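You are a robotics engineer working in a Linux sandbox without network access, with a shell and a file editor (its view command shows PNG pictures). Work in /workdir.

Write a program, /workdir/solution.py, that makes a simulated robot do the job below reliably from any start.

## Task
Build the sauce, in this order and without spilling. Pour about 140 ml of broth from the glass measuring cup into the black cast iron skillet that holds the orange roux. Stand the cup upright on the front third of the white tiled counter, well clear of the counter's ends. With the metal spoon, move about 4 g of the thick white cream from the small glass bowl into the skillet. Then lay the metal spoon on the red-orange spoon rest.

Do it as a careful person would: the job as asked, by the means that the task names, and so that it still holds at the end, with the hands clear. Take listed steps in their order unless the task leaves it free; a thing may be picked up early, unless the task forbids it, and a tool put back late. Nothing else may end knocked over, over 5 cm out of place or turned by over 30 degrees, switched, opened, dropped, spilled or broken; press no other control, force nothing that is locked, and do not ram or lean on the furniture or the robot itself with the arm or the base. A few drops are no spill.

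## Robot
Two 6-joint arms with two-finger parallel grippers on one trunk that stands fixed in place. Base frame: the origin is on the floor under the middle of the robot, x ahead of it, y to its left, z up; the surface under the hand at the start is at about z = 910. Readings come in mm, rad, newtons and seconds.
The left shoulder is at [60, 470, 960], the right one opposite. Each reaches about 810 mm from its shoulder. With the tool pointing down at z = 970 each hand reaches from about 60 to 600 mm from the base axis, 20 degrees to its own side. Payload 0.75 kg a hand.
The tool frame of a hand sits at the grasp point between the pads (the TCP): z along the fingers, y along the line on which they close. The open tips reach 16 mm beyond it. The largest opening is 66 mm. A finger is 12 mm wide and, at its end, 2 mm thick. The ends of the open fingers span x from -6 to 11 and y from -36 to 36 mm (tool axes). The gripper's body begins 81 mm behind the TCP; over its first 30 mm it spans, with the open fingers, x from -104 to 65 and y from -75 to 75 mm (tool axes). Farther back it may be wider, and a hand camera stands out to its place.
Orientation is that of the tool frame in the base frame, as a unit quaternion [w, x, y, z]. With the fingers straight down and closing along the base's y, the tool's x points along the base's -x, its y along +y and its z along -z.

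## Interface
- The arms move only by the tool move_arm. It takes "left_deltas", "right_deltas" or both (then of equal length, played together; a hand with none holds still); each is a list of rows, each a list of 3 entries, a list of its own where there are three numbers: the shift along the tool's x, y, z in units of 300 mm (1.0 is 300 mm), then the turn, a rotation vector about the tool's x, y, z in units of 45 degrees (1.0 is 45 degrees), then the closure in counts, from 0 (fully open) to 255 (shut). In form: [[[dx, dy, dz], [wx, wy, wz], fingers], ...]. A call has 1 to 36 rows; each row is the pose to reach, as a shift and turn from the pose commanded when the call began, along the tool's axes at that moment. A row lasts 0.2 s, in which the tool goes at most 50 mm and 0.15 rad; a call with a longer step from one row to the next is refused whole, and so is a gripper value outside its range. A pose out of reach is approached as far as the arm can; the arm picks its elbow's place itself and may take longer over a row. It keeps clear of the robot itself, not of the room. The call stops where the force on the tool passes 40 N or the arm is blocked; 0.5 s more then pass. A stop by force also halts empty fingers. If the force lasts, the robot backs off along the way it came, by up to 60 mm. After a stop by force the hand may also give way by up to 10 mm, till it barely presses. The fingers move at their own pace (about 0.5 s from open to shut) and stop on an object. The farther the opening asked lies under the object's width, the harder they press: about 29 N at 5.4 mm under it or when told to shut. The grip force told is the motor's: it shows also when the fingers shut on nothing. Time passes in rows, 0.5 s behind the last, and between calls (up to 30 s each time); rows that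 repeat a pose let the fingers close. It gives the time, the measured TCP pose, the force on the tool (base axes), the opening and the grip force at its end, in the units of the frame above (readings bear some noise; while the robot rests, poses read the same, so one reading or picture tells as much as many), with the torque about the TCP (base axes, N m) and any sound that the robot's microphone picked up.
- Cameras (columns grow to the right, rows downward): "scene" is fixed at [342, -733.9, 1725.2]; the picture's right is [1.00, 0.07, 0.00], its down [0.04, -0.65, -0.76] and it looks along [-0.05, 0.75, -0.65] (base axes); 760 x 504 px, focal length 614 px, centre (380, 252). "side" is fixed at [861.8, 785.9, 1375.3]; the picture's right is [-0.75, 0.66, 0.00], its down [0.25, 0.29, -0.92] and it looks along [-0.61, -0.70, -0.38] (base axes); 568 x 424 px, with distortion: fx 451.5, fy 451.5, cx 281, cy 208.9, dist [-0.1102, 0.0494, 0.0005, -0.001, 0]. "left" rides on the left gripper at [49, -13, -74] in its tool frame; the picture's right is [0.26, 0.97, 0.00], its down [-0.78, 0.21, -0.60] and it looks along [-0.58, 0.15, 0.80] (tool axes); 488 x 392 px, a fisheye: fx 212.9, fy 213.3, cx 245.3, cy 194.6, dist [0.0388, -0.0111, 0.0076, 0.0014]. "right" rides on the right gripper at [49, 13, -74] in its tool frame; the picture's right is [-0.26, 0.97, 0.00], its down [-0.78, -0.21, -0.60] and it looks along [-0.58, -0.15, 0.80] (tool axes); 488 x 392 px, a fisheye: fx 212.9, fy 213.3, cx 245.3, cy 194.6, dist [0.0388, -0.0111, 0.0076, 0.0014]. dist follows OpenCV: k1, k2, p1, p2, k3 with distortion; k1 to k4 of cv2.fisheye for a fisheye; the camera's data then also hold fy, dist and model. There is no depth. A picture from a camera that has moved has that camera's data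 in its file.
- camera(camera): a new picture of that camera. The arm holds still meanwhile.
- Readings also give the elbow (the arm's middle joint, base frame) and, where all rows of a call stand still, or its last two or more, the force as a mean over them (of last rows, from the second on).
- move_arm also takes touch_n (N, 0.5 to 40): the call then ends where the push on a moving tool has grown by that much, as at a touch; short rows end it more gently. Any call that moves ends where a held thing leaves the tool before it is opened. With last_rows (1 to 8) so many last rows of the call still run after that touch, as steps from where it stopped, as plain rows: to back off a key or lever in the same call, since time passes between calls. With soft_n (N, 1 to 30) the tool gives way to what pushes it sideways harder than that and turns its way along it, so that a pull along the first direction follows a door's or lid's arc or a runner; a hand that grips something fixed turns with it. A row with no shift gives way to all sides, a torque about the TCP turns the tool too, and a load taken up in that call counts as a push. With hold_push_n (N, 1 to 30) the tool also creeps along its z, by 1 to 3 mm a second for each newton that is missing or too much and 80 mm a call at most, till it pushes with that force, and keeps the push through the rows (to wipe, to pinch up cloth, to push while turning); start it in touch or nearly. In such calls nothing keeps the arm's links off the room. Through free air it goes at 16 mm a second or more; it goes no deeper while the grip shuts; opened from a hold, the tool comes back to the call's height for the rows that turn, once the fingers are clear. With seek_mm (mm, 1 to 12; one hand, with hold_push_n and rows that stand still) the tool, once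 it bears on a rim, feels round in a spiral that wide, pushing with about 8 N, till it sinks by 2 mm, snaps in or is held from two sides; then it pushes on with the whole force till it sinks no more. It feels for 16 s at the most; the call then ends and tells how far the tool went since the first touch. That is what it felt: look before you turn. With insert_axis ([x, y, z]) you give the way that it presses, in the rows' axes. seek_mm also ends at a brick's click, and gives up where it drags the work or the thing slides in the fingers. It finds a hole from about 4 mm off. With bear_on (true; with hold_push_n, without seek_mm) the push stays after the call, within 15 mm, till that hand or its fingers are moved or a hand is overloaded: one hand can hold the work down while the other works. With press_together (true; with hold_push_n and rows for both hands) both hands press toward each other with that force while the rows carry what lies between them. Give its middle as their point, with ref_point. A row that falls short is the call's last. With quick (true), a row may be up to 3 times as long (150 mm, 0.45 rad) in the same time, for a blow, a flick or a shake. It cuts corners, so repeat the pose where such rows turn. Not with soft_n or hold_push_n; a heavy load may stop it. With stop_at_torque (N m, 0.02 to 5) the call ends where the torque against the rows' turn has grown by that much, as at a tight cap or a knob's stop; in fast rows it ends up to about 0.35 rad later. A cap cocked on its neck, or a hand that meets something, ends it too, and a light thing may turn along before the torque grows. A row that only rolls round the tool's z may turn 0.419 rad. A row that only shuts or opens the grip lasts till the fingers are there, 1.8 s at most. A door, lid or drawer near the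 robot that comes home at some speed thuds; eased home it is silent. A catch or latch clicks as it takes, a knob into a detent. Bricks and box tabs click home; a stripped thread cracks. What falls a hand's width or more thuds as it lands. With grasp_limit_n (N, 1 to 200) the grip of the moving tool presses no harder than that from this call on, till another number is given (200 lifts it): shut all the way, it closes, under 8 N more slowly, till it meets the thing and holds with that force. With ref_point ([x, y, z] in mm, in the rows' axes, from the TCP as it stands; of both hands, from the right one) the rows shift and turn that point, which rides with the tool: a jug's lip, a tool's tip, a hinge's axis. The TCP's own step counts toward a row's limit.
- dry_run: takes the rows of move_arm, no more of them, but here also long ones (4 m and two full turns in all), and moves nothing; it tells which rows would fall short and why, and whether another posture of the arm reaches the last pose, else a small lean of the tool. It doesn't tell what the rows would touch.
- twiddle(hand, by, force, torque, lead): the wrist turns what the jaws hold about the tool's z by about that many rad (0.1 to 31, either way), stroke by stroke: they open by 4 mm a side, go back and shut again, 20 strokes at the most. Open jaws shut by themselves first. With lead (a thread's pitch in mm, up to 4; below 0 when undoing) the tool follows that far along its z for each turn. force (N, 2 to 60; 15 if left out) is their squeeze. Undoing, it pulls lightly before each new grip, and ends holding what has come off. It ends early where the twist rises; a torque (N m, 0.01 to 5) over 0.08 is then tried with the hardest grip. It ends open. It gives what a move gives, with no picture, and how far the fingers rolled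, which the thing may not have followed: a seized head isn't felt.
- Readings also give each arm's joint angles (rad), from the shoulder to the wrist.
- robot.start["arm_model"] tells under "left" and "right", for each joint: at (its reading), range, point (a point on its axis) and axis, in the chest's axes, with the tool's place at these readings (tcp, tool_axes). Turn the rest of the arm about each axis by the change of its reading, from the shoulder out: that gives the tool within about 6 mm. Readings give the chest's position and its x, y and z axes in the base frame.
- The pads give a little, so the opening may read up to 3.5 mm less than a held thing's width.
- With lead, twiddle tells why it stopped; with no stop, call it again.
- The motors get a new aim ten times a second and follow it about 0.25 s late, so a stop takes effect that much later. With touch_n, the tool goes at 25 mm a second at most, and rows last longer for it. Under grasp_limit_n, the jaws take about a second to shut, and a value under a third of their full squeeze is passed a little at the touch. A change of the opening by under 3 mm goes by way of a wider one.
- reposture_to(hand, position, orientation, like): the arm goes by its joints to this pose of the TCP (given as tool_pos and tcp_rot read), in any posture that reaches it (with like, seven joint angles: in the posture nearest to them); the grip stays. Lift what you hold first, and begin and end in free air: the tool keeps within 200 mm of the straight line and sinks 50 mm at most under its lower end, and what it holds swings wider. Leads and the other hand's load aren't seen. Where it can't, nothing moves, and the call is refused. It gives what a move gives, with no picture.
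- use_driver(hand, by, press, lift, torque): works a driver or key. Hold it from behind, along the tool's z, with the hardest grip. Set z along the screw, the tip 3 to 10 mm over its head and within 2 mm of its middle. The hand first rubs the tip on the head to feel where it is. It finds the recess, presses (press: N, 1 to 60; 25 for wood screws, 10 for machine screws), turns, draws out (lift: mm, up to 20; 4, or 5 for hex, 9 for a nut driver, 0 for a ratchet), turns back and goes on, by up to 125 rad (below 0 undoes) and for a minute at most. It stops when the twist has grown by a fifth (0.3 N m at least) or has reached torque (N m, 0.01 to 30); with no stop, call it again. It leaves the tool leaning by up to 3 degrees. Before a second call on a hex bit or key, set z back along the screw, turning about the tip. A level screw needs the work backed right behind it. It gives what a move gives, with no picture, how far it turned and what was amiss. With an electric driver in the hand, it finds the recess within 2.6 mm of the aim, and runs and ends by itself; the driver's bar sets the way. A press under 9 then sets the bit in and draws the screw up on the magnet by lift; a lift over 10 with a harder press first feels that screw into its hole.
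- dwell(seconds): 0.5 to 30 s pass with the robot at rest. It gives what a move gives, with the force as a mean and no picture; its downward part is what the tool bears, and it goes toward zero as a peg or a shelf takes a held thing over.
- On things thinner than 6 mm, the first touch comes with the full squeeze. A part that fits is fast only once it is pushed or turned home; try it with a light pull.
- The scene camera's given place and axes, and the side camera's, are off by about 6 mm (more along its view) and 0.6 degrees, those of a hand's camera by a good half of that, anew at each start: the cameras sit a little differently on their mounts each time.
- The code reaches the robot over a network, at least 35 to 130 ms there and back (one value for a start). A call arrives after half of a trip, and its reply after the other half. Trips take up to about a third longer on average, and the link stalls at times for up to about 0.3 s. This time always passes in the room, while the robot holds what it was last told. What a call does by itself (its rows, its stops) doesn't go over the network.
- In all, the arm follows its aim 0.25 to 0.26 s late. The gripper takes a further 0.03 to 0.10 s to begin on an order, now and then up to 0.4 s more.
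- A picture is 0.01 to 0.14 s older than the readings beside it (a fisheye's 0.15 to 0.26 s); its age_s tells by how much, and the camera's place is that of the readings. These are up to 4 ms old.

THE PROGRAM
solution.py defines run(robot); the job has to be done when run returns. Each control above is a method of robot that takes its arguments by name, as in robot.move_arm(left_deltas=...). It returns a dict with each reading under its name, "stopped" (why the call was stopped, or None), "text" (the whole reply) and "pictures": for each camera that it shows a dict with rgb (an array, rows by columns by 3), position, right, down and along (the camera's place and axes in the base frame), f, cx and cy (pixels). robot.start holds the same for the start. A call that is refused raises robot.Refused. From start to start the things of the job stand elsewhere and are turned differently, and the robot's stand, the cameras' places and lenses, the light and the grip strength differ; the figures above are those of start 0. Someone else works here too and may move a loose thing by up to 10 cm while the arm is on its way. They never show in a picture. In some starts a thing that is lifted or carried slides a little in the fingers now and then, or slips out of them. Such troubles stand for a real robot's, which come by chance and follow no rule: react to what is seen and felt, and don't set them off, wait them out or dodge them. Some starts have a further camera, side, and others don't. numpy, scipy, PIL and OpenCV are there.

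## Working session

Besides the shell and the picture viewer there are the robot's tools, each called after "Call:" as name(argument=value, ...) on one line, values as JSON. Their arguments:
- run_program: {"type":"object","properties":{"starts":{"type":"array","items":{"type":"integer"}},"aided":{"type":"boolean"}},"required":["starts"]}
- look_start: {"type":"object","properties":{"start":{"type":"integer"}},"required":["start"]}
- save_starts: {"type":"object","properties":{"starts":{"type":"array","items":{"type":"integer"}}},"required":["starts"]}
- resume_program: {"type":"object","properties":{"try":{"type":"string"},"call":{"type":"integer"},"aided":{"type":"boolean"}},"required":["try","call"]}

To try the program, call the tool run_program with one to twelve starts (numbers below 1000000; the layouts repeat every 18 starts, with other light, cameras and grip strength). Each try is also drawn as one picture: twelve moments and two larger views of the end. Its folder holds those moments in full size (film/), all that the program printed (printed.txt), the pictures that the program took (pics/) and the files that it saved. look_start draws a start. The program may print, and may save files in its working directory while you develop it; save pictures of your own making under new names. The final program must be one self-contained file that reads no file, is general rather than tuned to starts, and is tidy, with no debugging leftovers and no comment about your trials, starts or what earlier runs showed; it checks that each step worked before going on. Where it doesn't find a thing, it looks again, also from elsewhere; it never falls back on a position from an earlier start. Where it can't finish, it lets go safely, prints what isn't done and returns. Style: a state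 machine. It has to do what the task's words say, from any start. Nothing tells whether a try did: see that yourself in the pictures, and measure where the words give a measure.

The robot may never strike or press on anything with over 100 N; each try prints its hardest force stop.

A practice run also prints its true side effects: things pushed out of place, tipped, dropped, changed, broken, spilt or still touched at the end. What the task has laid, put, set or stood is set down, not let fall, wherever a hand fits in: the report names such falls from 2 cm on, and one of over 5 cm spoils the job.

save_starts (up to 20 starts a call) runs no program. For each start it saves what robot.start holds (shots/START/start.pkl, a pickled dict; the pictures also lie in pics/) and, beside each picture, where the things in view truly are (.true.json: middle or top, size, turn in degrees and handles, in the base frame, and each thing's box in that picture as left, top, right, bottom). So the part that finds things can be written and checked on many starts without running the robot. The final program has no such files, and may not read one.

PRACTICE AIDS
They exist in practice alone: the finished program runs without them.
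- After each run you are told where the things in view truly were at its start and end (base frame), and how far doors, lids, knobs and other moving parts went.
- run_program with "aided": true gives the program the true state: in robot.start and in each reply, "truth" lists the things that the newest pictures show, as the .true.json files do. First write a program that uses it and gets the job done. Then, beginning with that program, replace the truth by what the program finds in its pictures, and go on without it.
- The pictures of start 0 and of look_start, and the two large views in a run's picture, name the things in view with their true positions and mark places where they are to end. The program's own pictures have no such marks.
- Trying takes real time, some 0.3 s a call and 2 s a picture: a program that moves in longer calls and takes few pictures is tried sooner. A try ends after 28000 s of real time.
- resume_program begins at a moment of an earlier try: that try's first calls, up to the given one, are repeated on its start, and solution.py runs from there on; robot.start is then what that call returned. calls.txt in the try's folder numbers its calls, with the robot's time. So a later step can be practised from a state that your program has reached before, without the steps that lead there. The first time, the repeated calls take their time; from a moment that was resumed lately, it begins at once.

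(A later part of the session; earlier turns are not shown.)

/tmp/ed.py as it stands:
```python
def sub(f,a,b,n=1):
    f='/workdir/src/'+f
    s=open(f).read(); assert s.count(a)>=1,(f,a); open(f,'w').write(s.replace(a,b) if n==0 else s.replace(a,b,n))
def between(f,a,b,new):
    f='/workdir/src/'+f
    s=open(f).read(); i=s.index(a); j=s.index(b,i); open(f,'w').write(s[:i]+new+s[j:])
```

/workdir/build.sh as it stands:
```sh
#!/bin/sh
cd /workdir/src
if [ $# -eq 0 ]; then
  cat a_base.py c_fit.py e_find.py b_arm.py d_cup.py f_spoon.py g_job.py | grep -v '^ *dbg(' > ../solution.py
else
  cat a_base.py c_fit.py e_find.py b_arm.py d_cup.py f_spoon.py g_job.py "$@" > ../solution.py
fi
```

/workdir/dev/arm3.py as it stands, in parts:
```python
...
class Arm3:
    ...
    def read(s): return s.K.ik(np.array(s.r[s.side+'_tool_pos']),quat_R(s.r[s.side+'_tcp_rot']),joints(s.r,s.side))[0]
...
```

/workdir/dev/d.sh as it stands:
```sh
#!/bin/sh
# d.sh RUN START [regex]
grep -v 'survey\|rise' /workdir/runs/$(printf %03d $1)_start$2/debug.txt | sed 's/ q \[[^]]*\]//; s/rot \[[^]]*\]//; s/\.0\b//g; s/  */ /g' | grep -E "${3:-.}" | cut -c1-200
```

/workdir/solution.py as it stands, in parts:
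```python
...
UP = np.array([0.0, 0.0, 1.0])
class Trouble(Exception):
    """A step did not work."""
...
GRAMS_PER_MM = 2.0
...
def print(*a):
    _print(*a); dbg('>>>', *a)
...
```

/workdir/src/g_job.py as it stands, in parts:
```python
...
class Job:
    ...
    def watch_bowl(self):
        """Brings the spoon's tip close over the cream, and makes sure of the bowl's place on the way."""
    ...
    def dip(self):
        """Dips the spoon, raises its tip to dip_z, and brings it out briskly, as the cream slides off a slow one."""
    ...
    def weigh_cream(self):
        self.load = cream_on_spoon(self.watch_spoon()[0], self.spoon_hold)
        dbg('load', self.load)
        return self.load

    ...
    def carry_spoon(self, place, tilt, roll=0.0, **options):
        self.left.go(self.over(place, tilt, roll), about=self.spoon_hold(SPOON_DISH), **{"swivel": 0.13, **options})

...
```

Call:
run_program(starts=[206,207,208,209,210,211,212])

```text
start 206: the program ran to its end; ended at 205 s after 128 calls; force stops 0; side effects: none; picture: runs/047_start206/film.png
truly, at the start (base frame, mm): measuring cup middle [370.0, -210.0, 959.0], turned -135.0 degrees; cast iron skillet middle [315.0, -35.0, 935.0], turned -135.0 degrees; front counter top [350.0, -120.0, 910.0], turned -90.0 degrees; spoon middle [255.0, 311.0, 919.0], turned 84.0 degrees; prep bowl middle [399.0, 310.0, 932.0], turned -18.0 degrees; spoon rest middle [342.0, 500.0, 917.0], turned -89.0 degrees; roasted chilli middle [546.0, -441.0, 938.0], turned -52.0 degrees; roasted chilli middle [543.0, -546.0, 938.0], turned 50.0 degrees; roasted chilli middle [616.0, -461.0, 939.0], turned -110.0 degrees; roasted chilli middle [609.0, -575.0, 938.0], turned 125.0 degrees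; wooden board middle [615.0, -565.0, 919.0], turned -89.0 degrees; roasted chilli middle [684.0, -439.0, 936.0], turned -78.0 degrees; roasted chilli middle [678.0, -562.0, 937.0], turned 68.0 degrees
truly, at the end (base frame, mm): measuring cup middle [339.0, -209.0, 959.0], turned -122.0 degrees; cast iron skillet middle [315.0, -35.0, 935.0], turned -135.0 degrees; front counter top [350.0, -120.0, 910.0], turned -90.0 degrees; spoon middle [339.0, 501.0, 923.0], turned 0.0 degrees; prep bowl middle [399.0, 310.0, 932.0], turned -18.0 degrees; spoon rest middle [342.0, 500.0, 917.0], turned -89.0 degrees; roasted chilli middle [546.0, -441.0, 938.0], turned -52.0 degrees; roasted chilli middle [543.0, -546.0, 938.0], turned 50.0 degrees; roasted chilli middle [616.0, -461.0, 939.0], turned -110.0 degrees; roasted chilli middle [609.0, -575.0, 938.0], turned 125.0 degrees; wooden board middle [615.0, -565.0, 919.0], turned -89.0 degrees; sausage slice middle [645.0, 427.0, 935.0], turned -23.0 degrees; sausage half slice middle [661.0, 406.0, 934.0], turned 100.0 degrees
truly, parts that move: top drawer slides from 0 (shut) to 475 (open) mm: 0 at the start, 0 to 0 on the way, 0 at the end; cooker dial turns from 0 (shut) to 120 (open) degrees: 0 at the start, 0 to 0 on the way, 0 at the end; stove oven dial turns from 0 (shut) to 260 (open) degrees: 0 at the start, 0 to 0 on the way, 0 at the end
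141 ml of broth are poured, and the cup stands upright.
4.8 g of cream are in the skillet.
The sauce is built.
wall 1893 began 04:07:55

start 207: the program ran to its end; ended at 188 s after 125 calls; force stops 0; side effects: none; picture: runs/047_start207/film.png
truly, at the start (base frame, mm): measuring cup middle [370.0, -160.0, 959.0], turned -135.0 degrees; cast iron skillet middle [315.0, 15.0, 935.0], turned -135.0 degrees; front counter top [350.0, -70.0, 910.0], turned -90.0 degrees; spoon middle [319.0, 386.0, 919.0], turned -162.0 degrees; prep bowl middle [380.0, 260.0, 932.0], turned -90.0 degrees; spoon rest middle [370.0, 557.0, 917.0], turned 128.0 degrees; roasted chilli middle [543.0, -496.0, 938.0], turned 50.0 degrees; roasted chilli middle [546.0, -391.0, 938.0], turned -52.0 degrees; roasted chilli middle [609.0, -525.0, 938.0], turned 125.0 degrees; roasted chilli middle [616.0, -411.0, 939.0], turned -110.0 degrees; wooden board middle [615.0, -515.0, 919.0], turned -89.0 degrees; roasted chilli middle [678.0, -512.0, 937.0], turned 68.0 degrees; shrimp piece middle [670.0, 345.0, 936.0], turned 179.0 degrees; shrimp piece middle [674.0, 292.0, 935.0], turned -102.0 degrees; sausage half slice middle [656.0, 412.0, 935.0], turned -178.0 degrees; shrimp piece middle [678.0, 328.0, 935.0], turned 176.0 degrees
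truly, at the end (base frame, mm): measuring cup middle [335.0, -162.0, 959.0], turned -116.0 degrees; cast iron skillet middle [315.0, 15.0, 935.0], turned -135.0 degrees; front counter top [350.0, -70.0, 910.0], turned -90.0 degrees; spoon middle [373.0, 559.0, 923.0], turned -142.0 degrees; prep bowl middle [380.0, 260.0, 932.0], turned -90.0 degrees; spoon rest middle [370.0, 557.0, 917.0], turned 128.0 degrees; roasted chilli middle [543.0, -496.0, 938.0], turned 50.0 degrees; roasted chilli middle [546.0, -391.0, 938.0], turned -52.0 degrees; roasted chilli middle [609.0, -525.0, 938.0], turned 125.0 degrees; roasted chilli middle [616.0, -411.0, 939.0], turned -110.0 degrees; wooden board middle [615.0, -515.0, 919.0], turned -89.0 degrees; sausage slice middle [645.0, 477.0, 935.0], turned -23.0 degrees
truly, parts that move: cooker dial turns from 0 (shut) to 120 (open) degrees: 0 at the start, 0 to 0 on the way, 0 at the end; top drawer slides from 0 (shut) to 475 (open) mm: 0 at the start, 0 to 0 on the way, 0 at the end; stove oven dial turns from 0 (shut) to 260 (open) degrees: 0 at the start, 0 to 0 on the way, 0 at the end
140 ml of broth are poured, and the cup stands upright.
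3.8 g of cream are in the skillet.
The sauce is built.
wall 1729 began 04:09:00

start 208: the program ran to its end; ended at 189 s after 122 calls; force stops 0; side effects: none; picture: runs/047_start208/film.png
truly, at the start (base frame, mm): measuring cup middle [420.0, -260.0, 959.0], turned -135.0 degrees; cast iron skillet middle [365.0, -85.0, 935.0], turned -135.0 degrees; front counter top [400.0, -170.0, 910.0], turned -90.0 degrees; spoon middle [370.0, 313.0, 919.0], turned 169.0 degrees; prep bowl middle [430.0, 160.0, 932.0], turned -90.0 degrees; spoon rest middle [398.0, 423.0, 917.0], turned 86.0 degrees
truly, at the end (base frame, mm): measuring cup middle [387.0, -257.0, 959.0], turned -134.0 degrees; cast iron skillet middle [365.0, -85.0, 935.0], turned -135.0 degrees; front counter top [400.0, -170.0, 910.0], turned -90.0 degrees; spoon middle [402.0, 418.0, 926.0], turned 176.0 degrees; prep bowl middle [430.0, 160.0, 932.0], turned -90.0 degrees; spoon rest middle [398.0, 423.0, 917.0], turned 86.0 degrees; roasted chilli middle [596.0, -491.0, 938.0], turned -52.0 degrees; roasted chilli middle [593.0, -596.0, 938.0], turned 50.0 degrees; stove oven dial middle [312.0, 735.0, 833.0], turned to 0.0 degrees (shut 0.0, open 260.0); roasted chilli middle [666.0, -511.0, 939.0], turned -110.0 degrees
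truly, parts that move: top drawer slides from 0 (shut) to 475 (open) mm: 0 at the start, 0 to 0 on the way, 0 at the end; stove oven dial turns from 0 (shut) to 260 (open) degrees: 0 at the start, 0 to 0 on the way, 0 at the end; cooker dial turns from 0 (shut) to 120 (open) degrees: 0 at the start, 0 to 0 on the way, 0 at the end; second drawer slides from 0 (shut) to 475 (open) mm: 0 at the start, 0 to 0 on the way, 0 at the end
135 ml of broth are poured, and the cup stands upright.
4.4 g of cream are in the skillet.
The sauce is built.
wall 1877 began 04:10:19

start 209: the program ran to its end; ended at 262 s after 159 calls; force stops 0; side effects: none; picture: runs/047_start209/film.png
truly, at the start (base frame, mm): measuring cup middle [370.0, -160.0, 959.0], turned -135.0 degrees; cast iron skillet middle [315.0, 15.0, 935.0], turned -135.0 degrees; front counter top [350.0, -70.0, 910.0], turned -90.0 degrees; spoon middle [404.0, 408.0, 919.0], turned 155.0 degrees; prep bowl middle [380.0, 260.0, 932.0], turned -90.0 degrees; spoon rest middle [360.0, 535.0, 917.0], turned -90.0 degrees; roasted chilli middle [543.0, -496.0, 938.0], turned 50.0 degrees; roasted chilli middle [546.0, -391.0, 938.0], turned -52.0 degrees; roasted chilli middle [609.0, -525.0, 938.0], turned 125.0 degrees; roasted chilli middle [616.0, -411.0, 939.0], turned -110.0 degrees; wooden board middle [615.0, -515.0, 919.0], turned -89.0 degrees; sausage half slice middle [656.0, 412.0, 935.0], turned -178.0 degrees; sausage slice middle [645.0, 477.0, 935.0], turned -23.0 degrees; shrimp piece middle [670.0, 345.0, 936.0], turned 179.0 degrees; sausage half slice middle [661.0, 456.0, 934.0], turned 100.0 degrees; top drawer middle [455.0, 480.0, 780.0], slid to 0.0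 (shut 0.0, open 475.0)
truly, at the end (base frame, mm): measuring cup middle [334.0, -162.0, 959.0], turned -116.0 degrees; cast iron skillet middle [315.0, 15.0, 935.0], turned -135.0 degrees; front counter top [350.0, -70.0, 910.0], turned -90.0 degrees; spoon middle [357.0, 534.0, 923.0], turned 1.0 degrees; prep bowl middle [380.0, 260.0, 932.0], turned -90.0 degrees; spoon rest middle [360.0, 535.0, 917.0], turned -90.0 degrees; roasted chilli middle [543.0, -496.0, 938.0], turned 50.0 degrees; roasted chilli middle [546.0, -391.0, 938.0], turned -52.0 degrees; roasted chilli middle [609.0, -525.0, 938.0], turned 125.0 degrees; roasted chilli middle [616.0, -411.0, 939.0], turned -110.0 degrees; wooden board middle [615.0, -515.0, 919.0], turned -89.0 degrees; sausage slice middle [645.0, 477.0, 935.0], turned -23.0 degrees
truly, parts that move: top drawer slides from 0 (shut) to 475 (open) mm: 0 at the start, 0 to 0 on the way, 0 at the end; cooker dial turns from 0 (shut) to 120 (open) degrees: 0 at the start, 0 to 0 on the way, 0 at the end; stove oven dial turns from 0 (shut) to 260 (open) degrees: 0 at the start, 0 to 0 on the way, 0 at the end
134 ml of broth are poured, and the cup stands upright.
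4.8 g of cream are in the skillet.
The sauce is built.
wall 2382 began 04:08:36

start 210: the program ran to its end; ended at 197 s after 123 calls; force stops 0; side effects: none; picture: runs/047_start210/film.png
truly, at the start (base frame, mm): measuring cup middle [420.0, -160.0, 959.0], turned -135.0 degrees; cast iron skillet middle [365.0, 15.0, 935.0], turned -135.0 degrees; front counter top [400.0, -70.0, 910.0], turned -90.0 degrees; spoon middle [386.0, 420.0, 919.0], turned 165.0 degrees; prep bowl middle [430.0, 260.0, 932.0], turned -90.0 degrees; spoon rest middle [410.0, 535.0, 917.0], turned -90.0 degrees; roasted chilli middle [593.0, -496.0, 938.0], turned 50.0 degrees; roasted chilli middle [596.0, -391.0, 938.0], turned -52.0 degrees; roasted chilli middle [659.0, -525.0, 938.0], turned 125.0 degrees; roasted chilli middle [666.0, -411.0, 939.0], turned -110.0 degrees; wooden board middle [665.0, -515.0, 919.0], turned -89.0 degrees
truly, at the end (base frame, mm): measuring cup middle [385.0, -160.0, 959.0], turned -122.0 degrees; cast iron skillet middle [365.0, 15.0, 935.0], turned -135.0 degrees; front counter top [400.0, -70.0, 910.0], turned -90.0 degrees; spoon middle [407.0, 532.0, 923.0], turned 2.0 degrees; prep bowl middle [430.0, 260.0, 932.0], turned -90.0 degrees; spoon rest middle [410.0, 535.0, 917.0], turned -90.0 degrees; roasted chilli middle [593.0, -496.0, 938.0], turned 50.0 degrees; roasted chilli middle [596.0, -391.0, 938.0], turned -52.0 degrees; roasted chilli middle [659.0, -525.0, 938.0], turned 125.0 degrees
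truly, parts that move: top drawer slides from 0 (shut) to 475 (open) mm: 0 at the start, 0 to 0 on the way, 0 at the end; cooker dial turns from 0 (shut) to 120 (open) degrees: 0 at the start, 0 to 0 on the way, 0 at the end; stove oven dial turns from 0 (shut) to 260 (open) degrees: 0 at the start, 0 to 0 on the way, 0 at the end
144 ml of broth are poured, and the cup stands upright.
3.8 g of cream are in the skillet.
The sauce is built.
wall 1839 began 04:09:43

start 211: the program ran to its end; ended at 193 s after 121 calls; force stops 0; side effects: none; picture: runs/047_start211/film.png
truly, at the start (base frame, mm): measuring cup middle [420.0, -210.0, 959.0], turned -135.0 degrees; cast iron skillet middle [365.0, -35.0, 935.0], turned -135.0 degrees; front counter top [400.0, -120.0, 910.0], turned -90.0 degrees; spoon middle [425.0, 351.0, 919.0], turned 147.0 degrees; prep bowl middle [430.0, 210.0, 932.0], turned -90.0 degrees; spoon rest middle [410.0, 485.0, 917.0], turned -90.0 degrees; roasted chilli middle [596.0, -441.0, 938.0], turned -52.0 degrees; roasted chilli middle [593.0, -546.0, 938.0], turned 50.0 degrees; roasted chilli middle [666.0, -461.0, 939.0], turned -110.0 degrees; roasted chilli middle [659.0, -575.0, 938.0], turned 125.0 degrees; wooden board middle [665.0, -565.0, 919.0], turned -89.0 degrees
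truly, at the end (base frame, mm): measuring cup middle [389.0, -210.0, 959.0], turned -128.0 degrees; cast iron skillet middle [365.0, -35.0, 935.0], turned -135.0 degrees; front counter top [400.0, -120.0, 910.0], turned -90.0 degrees; spoon middle [407.0, 488.0, 923.0], turned -3.0 degrees; prep bowl middle [430.0, 210.0, 932.0], turned -90.0 degrees; spoon rest middle [410.0, 485.0, 917.0], turned -90.0 degrees; roasted chilli middle [596.0, -441.0, 938.0], turned -52.0 degrees; roasted chilli middle [593.0, -546.0, 938.0], turned 50.0 degrees
truly, parts that move: top drawer slides from 0 (shut) to 475 (open) mm: 0 at the start, 0 to 0 on the way, 0 at the end; cooker dial turns from 0 (shut) to 120 (open) degrees: 0 at the start, 0 to 0 on the way, 0 at the end; stove oven dial turns from 0 (shut) to 260 (open) degrees: 0 at the start, 0 to 0 on the way, 0 at the end
138 ml of broth are poured, and the cup stands upright.
4.2 g of cream are in the skillet.
The sauce is built.
wall 1887 began 04:08:39

start 212: the program ran to its end; ended at 210 s after 129 calls; force stops 0; side effects: none; picture: runs/047_start212/film.png
truly, at the start (base frame, mm): measuring cup middle [420.0, -210.0, 959.0], turned -135.0 degrees; cast iron skillet middle [365.0, -35.0, 935.0], turned -135.0 degrees; front counter top [400.0, -120.0, 910.0], turned -90.0 degrees; spoon middle [443.0, 355.0, 919.0], turned -23.0 degrees; prep bowl middle [430.0, 210.0, 932.0], turned -90.0 degrees; spoon rest middle [410.0, 485.0, 917.0], turned -90.0 degrees; roasted chilli middle [596.0, -441.0, 938.0], turned -52.0 degrees; roasted chilli middle [593.0, -546.0, 938.0], turned 50.0 degrees; roasted chilli middle [666.0, -461.0, 939.0], turned -110.0 degrees; roasted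 chilli middle [659.0, -575.0, 938.0], turned 125.0 degrees; wooden board middle [665.0, -565.0, 919.0], turned -89.0 degrees
truly, at the end (base frame, mm): measuring cup middle [388.0, -210.0, 959.0], turned -128.0 degrees; cast iron skillet middle [365.0, -35.0, 935.0], turned -135.0 degrees; front counter top [400.0, -120.0, 910.0], turned -90.0 degrees; spoon middle [407.0, 485.0, 923.0], turned -3.0 degrees; prep bowl middle [430.0, 210.0, 932.0], turned -90.0 degrees; spoon rest middle [410.0, 485.0, 917.0], turned -90.0 degrees; roasted chilli middle [596.0, -441.0, 938.0], turned -52.0 degrees; roasted chilli middle [593.0, -546.0, 938.0], turned 50.0 degrees
truly, parts that move: top drawer slides from 0 (shut) to 475 (open) mm: 0 at the start, 0 to 0 on the way, 0 at the end; cooker dial turns from 0 (shut) to 120 (open) degrees: 0 at the start, 0 to 0 on the way, 0 at the end; stove oven dial turns from 0 (shut) to 260 (open) degrees: 0 at the start, 0 to 0 on the way, 0 at the end
138 ml of broth are poured, and the cup stands upright.
4.5 g of cream are in the skillet.
The sauce is built.
wall 1928 began 04:07:42
```

```bash
cd /workdir; for s in 206 207 208 209 210 211 212; do echo "== $s"; dev/d.sh 47 $s '^(standing|held|watch|tilted|load|>>>|dipped)' | cut -c1-110; done
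```

```text
== 206
standing [ 369.8 -193.24 914.09] 44.35 73.12 0
held 0.78 [-46.37 0.14 41.04] 73.15
watch 0.57 4.5 [-46.48 0.09 41.15] -0.15 0.03 73.12 73.3
watch 0.67 4.5 [-46.28 0.18 41.46] 21.68 0.42 73.12 73.09
watch 0.63 4.5 [-46.23 0.22 41.13] 39.44 0.41 58.65 60.05
tilted 39.46 39.44 60.05 67.98
watch 0.77 4.5 [-46.07 -0.03 41.32] 45.39 0.66 50.27 51.95
tilted 45.8 45.39 51.95 107.79
watch 0.79 4.5 [-45.98 -0.02 41.67] 48.31 0.95 45.37 47.7
tilted 48.26 48.31 47.7 127.98
watch 0.78 4.5 [-45.88 -0.07 41.88] 48.63 1.1 44.54 45.66
tilted 49.03 48.63 45.66 137.49
watch 0.77 4.5 [-46.14 -0.17 41.49] -0.42 0.81 45.66 47.24
standing [ 336.45 -190.52 917.72] 57.78 44.81 141.44
>>> 141 ml of broth are poured, and the cup stands upright.
dipped 928.28 927.24 938.98
load 3.03
dipped 927.79 928.79 940.67
load 2.42
dipped 927 926.22 940.55
load 4.63
load 4.84
load 4.78
load 0
>>> 4.8 g of cream are in the skillet.
>>> The sauce is built.
>>> wall 1893 began 04:07:55
== 207
standing [ 371.95 -146.09 916.31] 44.22 73.17 0
held 0.8 [-45.97 0.89 37.86] 73.2
watch 0.61 4.3 [-46.01 0.81 37.91] 0.4 0.3 73.17 72.99
watch 0.72 4.3 [-45.86 0.81 38.03] 22.29 0.66 73.17 73.16
watch 0.77 4.3 [-45.87 0.69 37.85] 39.29 0.75 58.99 60.72
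tilted 39.51 39.29 60.72 64.9
watch 0.8 4.3 [-45.77 0.69 37.55] 45.07 0.75 50.38 51.6
tilted 45.51 45.07 51.6 109.74
watch 0.78 4.3 [-45.72 0.64 37.35] 47.51 0.76 46.3 46.82
tilted 47.54 47.51 46.82 132.37
watch 0.77 4.3 [-45.67 0.57 37.27] 47.9 0.83 45.71 44.92
tilted 47.89 47.9 44.92 141.22
watch 0.75 4.3 [-45.99 0.4 37.53] 0.21 0.67 44.92 46.55
standing [ 334.17 -145.35 920.04] 63.47 45.09 140.41
>>> 140 ml of broth are poured, and the cup stands upright.
dipped 926.23 926.59 936.93
load 3.49
load 3.9
load 3.77
load 0
>>> 3.8 g of cream are in the skillet.
>>> The sauce is built.
>>> wall 1729 began 04:09:00
== 208
standing [ 431.66 -252.63 911.57] 44.23 73.49 0
held 0.81 [-46.31 0.03 41.21] 73.44
watch 0.56 4.6 [-46.3 0.06 41.21] 0.08 0.54 73.49 73.29
watch 0.77 4.6 [-46.04 0.09 41.55] 21.61 1.08 73.49 73.24
watch 0.75 4.6 [-46.09 0.1 41.11] 39.08 1.05 59.11 62.32
tilted 39.32 39.08 62.32 58.52
watch 0.82 4.6 [-46.05 0.09 41.08] 45.14 1.06 50.29 52.63
tilted 45.3 45.14 52.63 106.51
watch 0.77 4.6 [-46.07 0.15 40.85] 47.34 0.95 46.4 48.17
tilted 47.46 47.34 48.17 127.78
watch 0.78 4.6 [-46.01 0.13 40.76] 47.9 1.03 45.73 45.71
tilted 48.17 47.9 45.71 139.25
watch 0.77 4.6 [-46.2 0.04 40.49] -0.38 0.77 45.71 46.98
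standing [ 399.1 -248.33 915.16] 45.66 46.55 135.37
>>> 135 ml of broth are poured, and the cup stands upright.
dipped 926.97 927.02 937.67
load 3.28
dipped 926.61 925.81 937.07
load 4.25
load 4.43
load 4.36
load 0
>>> 4.4 g of cream are in the skillet.
>>> The sauce is built.
>>> wall 1877 began 04:10:19
== 209
standing [ 375.54 -144.86 914.69] 44.56 73.38 0
held 0.55 [-46.78 1.41 38.11] 73.35
watch 0.4 4.6 [-46.86 1.27 37.9 ] -0.26 0.29 73.38 73.34
watch 0.89 4.6 [-45.96 1.2 36.65] 21.99 0.5 73.38 70.1
watch 0.76 4.6 [-45.85 1.17 36.9 ] 41.57 0.8 56.12 55.46
tilted 42.09 41.57 55.46 92.13
watch 0.79 4.6 [-45.76 1.12 37.01] 45.48 0.94 49.95 48.91
tilted 45.51 45.48 48.91 123.67
watch 0.68 4.6 [-45.64 1.13 37.24] 46.56 1.2 48.37 46.98
tilted 46.72 46.56 46.98 132.73
watch 0.73 4.6 [-45.45 1.09 37.44] 47.18 1.5 46.98 45.44
tilted 47.27 47.18 45.44 139.91
watch 0.76 4.6 [-45.34 0.62 37.16] -0.09 1.38 45.44 44.24
standing [ 336.36 -144.72 918.31] 64.04 46.74 133.85
>>> 134 ml of broth are poured, and the cup stands upright.
dipped 926.78 927.59 937.48
load 2.91
dipped 926.23 926.23 937.61
load 4.9
dipped 926.68 926.53 935.41
load 4.6
load 2.06
dipped 925.71 925.67 934.68
load 5.7
dipped 926.56 924.23 935.28
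load 5.5
dipped 927.31 928.84 935.88
load 2.41
dipped 926.52 925.13 937.23
load 4.68
load 5.04
load 4.75
load 0
>>> 4.8 g of cream are in the skillet.
>>> The sauce is built.
>>> wall 2382 began 04:08:36
== 210
standing [ 429.37 -143.26 911.85] 44.33 73.36 0
held 0.82 [-46.27 0.37 41.83] 73.34
watch 0.67 4.4 [-46.31 0.32 42.01] 0.81 0.49 73.36 73.22
watch 0.75 4.5 [-46.24 0.32 42.24] 21.99 0.81 73.36 73.3
watch 0.83 4.5 [-46.12 0.19 42.3 ] 39.24 1 59.19 61.93
tilted 39.49 39.24 61.93 59.79
watch 0.78 4.4 [-46.13 0.22 42.27] 44.89 1.09 50.81 53.42
tilted 45.47 44.89 53.42 101.97
watch 0.79 4.4 [-46.01 0.2 42.18] 48.12 1.16 45.33 47.76
tilted 48.14 48.12 47.76 128.97
watch 0.84 4.4 [-46.05 0.18 42.08] 48.39 1.09 44.58 45.27
tilted 48.61 48.39 45.27 140.57
watch 0.8 4.4 [-46.2 0.05 41.96] -0.01 0.96 45.27 46.6
standing [ 392.09 -140.76 915.91] 57.58 44.61 143.65
>>> 144 ml of broth are poured, and the cup stands upright.
dipped 925.68 924.41 936.38
load 4.91
dipped 926.14 926.95 936.62
load 3.4
load 4.01
load 3.84
load 0
>>> 3.8 g of cream are in the skillet.
>>> The sauce is built.
>>> wall 1839 began 04:09:43
== 211
standing [ 436.7 -193.86 913.14] 44.14 73.79 0
held 0.77 [-46.5 -0.19 41.18] 73.73
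watch 0.51 4.5 [-46.51 -0.19 41.13] 0.31 0.66 73.79 73.6
watch 0.67 4.5 [-46.21 -0.14 41.55] 21.62 1.21 73.79 73.61
watch 0.65 4.5 [-46.31 -0.13 40.9 ] 38.66 1.11 59.57 63.24
tilted 38.95 38.66 63.24 55.48
watch 0.72 4.5 [-46.33 -0.11 40.94] 44.62 1.13 51.13 53.51
tilted 45.09 44.62 53.51 103.91
watch 0.64 4.5 [-46.21 -0.07 40.67] 47.01 1.05 47.02 48.89
tilted 47.49 47.01 48.89 126
watch 0.65 4.5 [-46.16 -0.08 40.4 ] 48.04 1 45.25 46.35
tilted 48.21 48.04 46.35 137.92
watch 0.76 4.5 [-46.14 -0.27 40.56] -0.03 1.2 46.35 47.26
standing [ 405.79 -191.97 917.04] 51.15 46.36 137.87
>>> 138 ml of broth are poured, and the cup stands upright.
dipped 927.43 926.63 938.13
load 4.14
load 4.32
load 4.22
load 0
>>> 4.2 g of cream are in the skillet.
>>> The sauce is built.
>>> wall 1887 began 04:08:39
== 212
standing [ 427.53 -197.43 912.73] 44.39 73.72 0
held 0.74 [-46.31 0.18 40.33] 73.68
watch 0.48 4.4 [-46.38 0.16 40.39] 0.29 0.56 73.72 73.57
watch 0.64 4.4 [-46.05 0.19 40.71] 21.77 1.08 73.72 73.46
watch 0.69 4.4 [-46.16 0.2 40.08] 38.49 0.95 59.76 62.05
tilted 39.04 38.49 62.05 61.1
watch 0.62 4.4 [-46.09 0.19 39.69] 44.46 0.89 51.27 52.76
tilted 45.07 44.46 52.76 107.11
watch 0.72 4.4 [-46.04 0.23 39.31] 46.95 0.86 47.21 47.81
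tilted 47.27 46.95 47.81 130.68
watch 0.69 4.4 [-45.93 0.18 39.12] 47.58 0.95 46.3 45.14
tilted 47.77 47.58 45.14 143.11
watch 0.73 4.4 [-45.92 -0.02 38.69] -0.27 0.75 45.14 45.84
standing [ 394.9 -195.97 917.07] 51.81 46.32 137.64
>>> 138 ml of broth are poured, and the cup stands upright.
dipped 925.88 924.8 936.58
load 5.23
dipped 926.49 925.44 936.41
load 4.42
load 4.52
load 4.48
load 0
>>> 4.5 g of cream are in the skillet.
>>> The sauce is built.
>>> wall 1928 began 04:07:42
```

View /workdir/runs/047_start208/film.png

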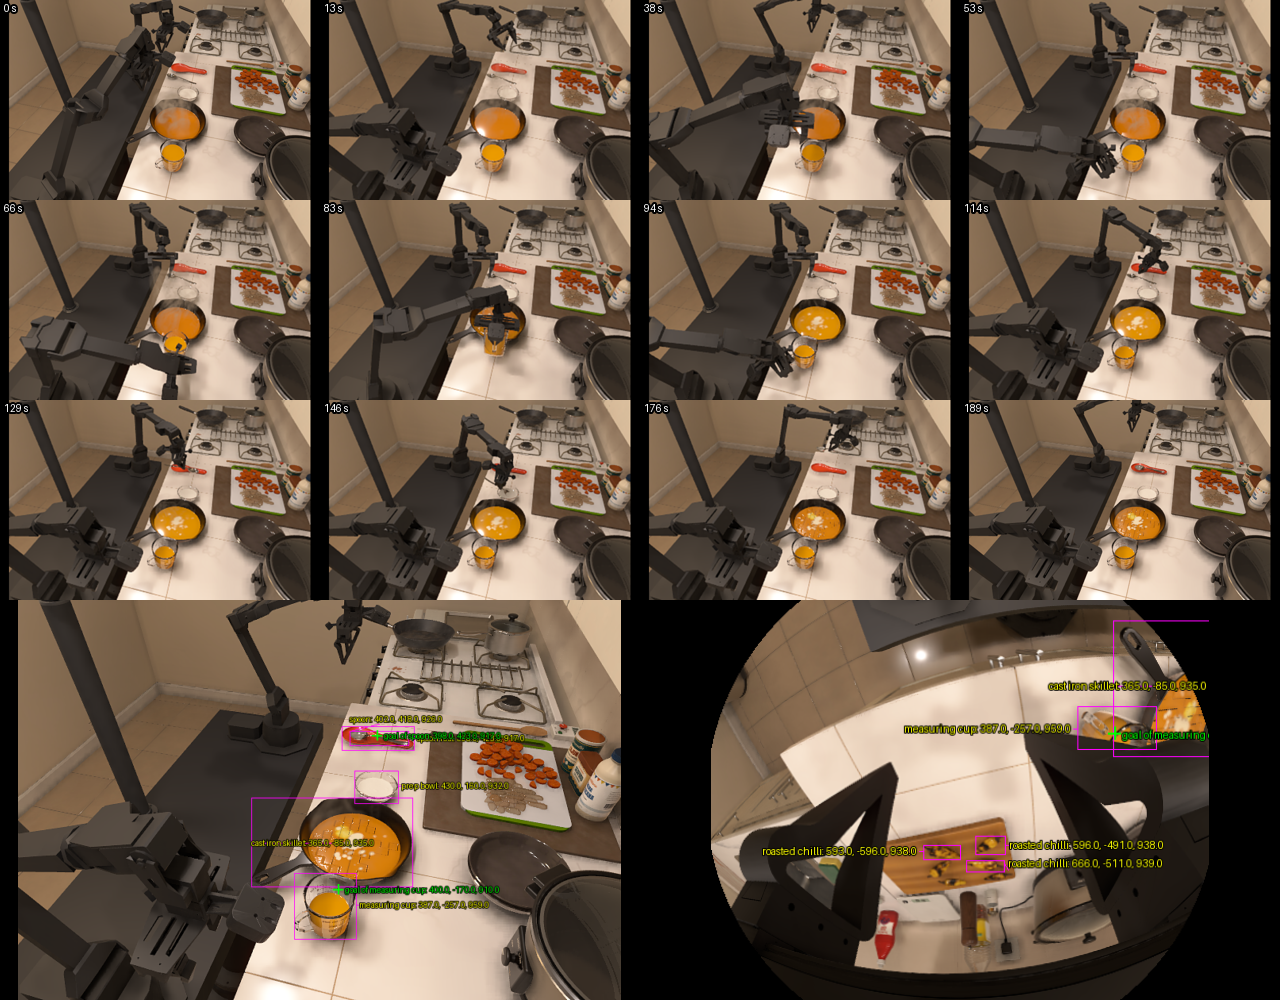

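```bash
cd /workdir; python dev/v.py 47 'check_spoon' 4 1.0 60 0 420 330; dev/d.sh 47 208 'lay_spoon|check_spoon|^spoon' | tail -16 | cut -c1-220
```

```text
spoon 0.82 3.4 [93.42 -0.29 16.03] -2.18 -3.61
 #110 t=170.5 w5 l lay_spoon.move_left aim [ 333.4 17. 1055. ] err [-0.5 0.9 -5.1] F [-1.7, -0.3, -9.9] w 3.4 None
 #111 t=176.1 w23 l lay_spoon.move_left aim [ 395.3 422.3 1061.1] err [1.1 0.9 1.1] F [18.2, -2.5, 2.4] w 3.4 None
 #112 t=177.3 w9 l lay_spoon.move_left aim [ 395.3 422.3 1061.1] err [-1. 0.7 1.8] F [-0.8, 1.3, 0.2] w 3.4 None
 [pic 40 call 113 left lay_spoon.watch_spoon] None
spoon 0.9 3.4 [93.56 -0.32 15.4 ] -1.84 -3.16
 #114 t=179.3 w8 l lay_spoon.move_left aim [395.2 423. 986.2] err [ 0.4 -1.3 3.7] F [0.4, 0.1, 4.5] w 3.4 None
 [pic 41 call 115 left lay_spoon.watch_spoon] None
spoon 0.86 3.4 [93.45 -0.3 15.75] -2 -2.89
 #116 t=180.9 w6 l lay_spoon.put_spoon_back aim [394.7 422.7 958.8] err [ 0.5 -0.4 0.5] F [3, 0, 5.1] w 3.4 None
 #117 t=182.6 w7 l lay_spoon.put_spoon_back aim [394.7 422.7 935.8] err [ 1.1 -0.5 1.2] F [3.4, 0.4, 5.9] w 3.4 None
 #118 t=184 w5 l lay_spoon.put_spoon_back aim [394.7 422.7 935.8] err [ 0.2 -0.2 -1.4] F [1.4, 0.6, 3.6] w 18.2 None
 #119 t=185.8 w6 l lay_spoon.put_spoon_back aim [394.6 422.7 980. ] err [-0.4 -1.1 -3.1] F [-0.6, 0.2, -8.7] w 18.2 None
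 #120 t=187.3 w8 l lay_spoon.put_spoon_back aim [ 394.6 422.7 1060. ] err [ 0.5 2.3 -1.4] F [-1, -0.3, -8.5] w 66.1 None
 [pic 42 call 121 left check_spoon] None
 #122 t=189 w5 l check_spoon.park aim [ 280. 470. 1160.] err [-1.4 1.5 2.4] F [9.2, -2.4, 10] w 66.1 None
```

View /workdir/dev/m1.png

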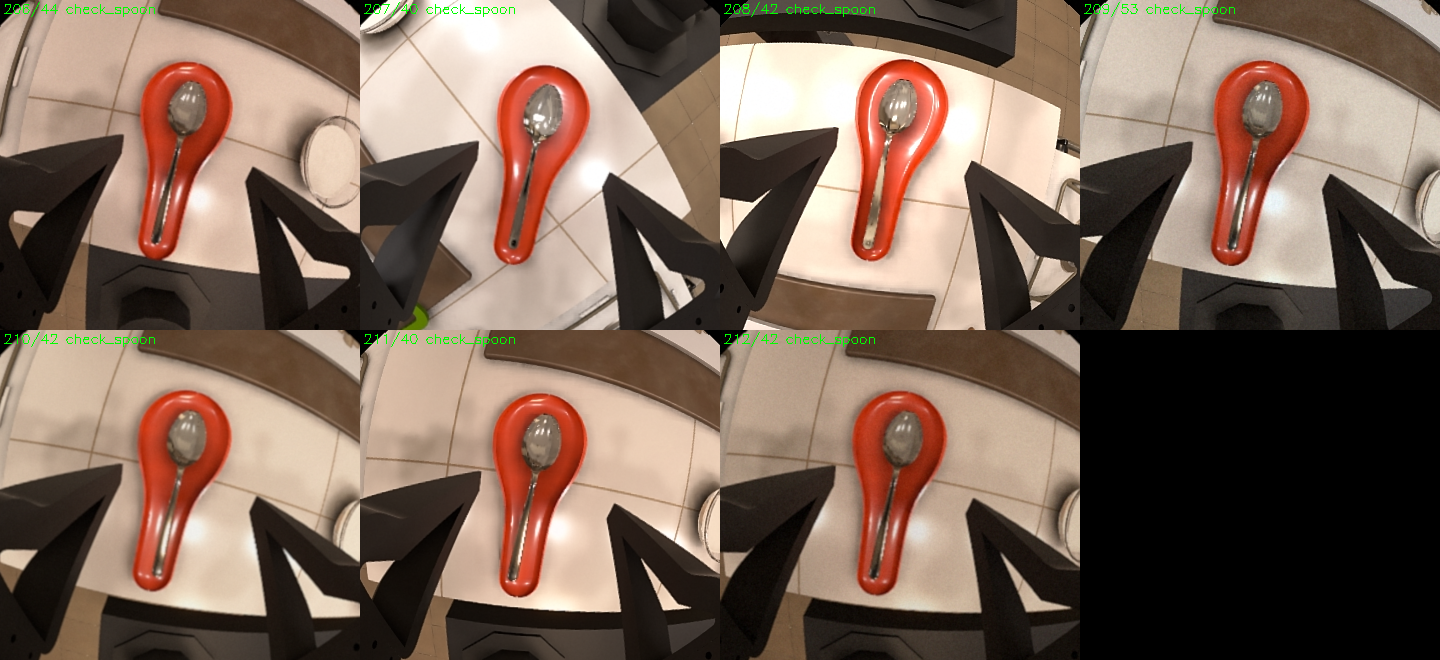

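```bash
cd /workdir/dev; cp -r ../src ../src_v5; python - <<'E'
from ed import *
between('g_job.py','        for attempt in range(8):\n            self.watch_bowl()','    def carry_spoon','''        for attempt in range(12):
            self.watch_bowl()
            self.dip()
            if abs(self.weigh_cream() + 0.15 - wanted) < 0.55 + 0.04 * attempt:
                self.carry_spoon(self.bowl.pos + 15 * UP, -28, hold=20)
                self.carry_spoon(self.bowl.pos, -8)
                if abs(self.weigh_cream() - wanted) < 0.65 + 0.04 * attempt:
                    return self.drop_cream
            self.dip_z += float(np.clip((self.load - wanted) / GRAMS_PER_MM, -2, 2))
        raise Trouble("the spoon does not take up the right amount of cream")

''')
E
cd ..; ./build.sh; awk 'length>120{print FILENAME": "FNR": "length}' solution.py; grep -n 'dbg\|open(' solution.py; wc -l solution.py; python -m pyflakes solution.py 2>&1 | head; python - <<'E'
import ast,re
s=open('/workdir/solution.py').read(); t=ast.parse(s)
names=[]
for n in ast.walk(t):
    if isinstance(n,(ast.FunctionDef,ast.ClassDef)): names.append(n.name)
for n in t.body:
    if isinstance(n,ast.Assign):
        for x in ast.walk(n.targets[0]):
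            if isinstance(x,ast.Name): names.append(x.id)
print([n for n in set(names) if len(re.findall(r'\b'+n+r'\b',s))<2 and not n.startswith('__')])
for f in ast.walk(t):
    if isinstance(f,ast.FunctionDef):
        st={x.id for x in ast.walk(f) if isinstance(x,ast.Name) and isinstance(x.ctx,ast.Store)}|{a.arg for a in f.args.args}
        ld={x.id for x in ast.walk(f) if isinstance(x,ast.Name) and isinstance(x.ctx,ast.Load)}
        u=st-ld-{'_','self','cls'}
        if u: print(f.name,u)
at=set(re.findall(r'self\.(\w+)',s)); print([a for a in at if len(re.findall(r'\.'+a+r'\b',s))<2 and f'def {a}' not in s])
E
grep -n -B3 -A1 '^# ------' solution.py | head -60
```

```text
1550 solution.py
python3.13: No module named pyflakes
[]
['FRICTION_BAND']
22-    """A step did not work."""
23-
24-
25:# ---------------------------------------------------------------- geometry
26-
--
109-        return float(np.degrees(np.arctan2(-self.rot[2, 0], self.rot[2, 2])))
110-
111-
112:# ---------------------------------------------------------------- pictures
113-
--
171-    return unit(normals[keep]), lengths[keep], unit(ends[keep].mean(1))
172-
173-
174:# ---------------------------------------------------------------- fitting outlines
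175-
--
321-        return values
322-
323-
324:# ---------------------------------------------------------------- finding things on the counter
325-
--
452-    if not fits.any():
453-        raise Trouble("no free spot is seen on the front of the counter")
454-    return np.array([xs[middle], min(ys[fits], key=lambda at: abs(at - cup.pos[1])), COUNTER_Z])
455:# ---------------------------------------------------------------- arms
456-
--
762-
763-
764-
765:# ---------------------------------------------------------------- the skillet, the cup and its broth
766-# The cup's frame stands on the middle of its foot, with x toward the spout. The fingers pinch the
--
899-    return far if far.merit > near.merit + 6 and far.support > HELD_SURE else near
900-
901-
902:# ---------------------------------------------------------------- the spoon, its rest and the cream
903-# The spoon's frame lies on the counter under its middle, with x toward the tip; the rest's x points to its head.
--
960-    return float(4.1 * (np.pi * stretch * width ** 2 / np.interp(x, [67, 72], [480, 540])) ** 1.8)
961-
962-
963:# ---------------------------------------------------------------- the job
964-
```

```bash
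cd /workdir; python - <<'E'
s=open('src/b_arm.py').read(); open('src/b_arm.py','w').write('\n\n'+s.strip('\n')+'\n')
E
./build.sh z_rec.py; (cd dev; timeout 200 python fake2.py 3 2>&1 | tail -3); ./build.sh; python -c "import ast;ast.parse(open('solution.py').read())"; python - <<'E'
import re
s=open('/workdir/solution.py').read(); print(len(re.findall(r'\n\n\n\n',s)), len(re.findall(r'[^\n]\n# -----',s)), len(re.findall(r'[ \t]+\n',s)))
E
grep -n '#' solution.py | cut -c1-130; md5sum solution.py; cp solution.py dev/final_a.py
```

```text
3 None [447. 331.] -166 roll 0  time 158 calls 114 cpu 2 []
0 0 0
25:# ---------------------------------------------------------------- geometry
112:# ---------------------------------------------------------------- pictures
174:# ---------------------------------------------------------------- fitting outlines
324:# ---------------------------------------------------------------- finding things on the counter
457:# ---------------------------------------------------------------- arms
765:# ---------------------------------------------------------------- the skillet, the cup and its broth
766:# The cup's frame stands on the middle of its foot, with x toward the spout. The fingers pinch the
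767:# handle's bar, and the cup's wall leans on their tips. The cup is carried and tipped close over the
768:# counter, so that it has not far to fall if it slips. Its toe is the edge of the foot under the spout.
902:# ---------------------------------------------------------------- the spoon, its rest and the cream
903:# The spoon's frame lies on the counter under its middle, with x toward the tip; the rest's x points to its head.
963:# ---------------------------------------------------------------- the job
1017:    # ------------------------------------------------------------ looking and moving
1069:    # ------------------------------------------------------------ the broth
1261:    # ------------------------------------------------------------ the cream
8ca47c8c1881942aec2357643dd5bd18  solution.py
```

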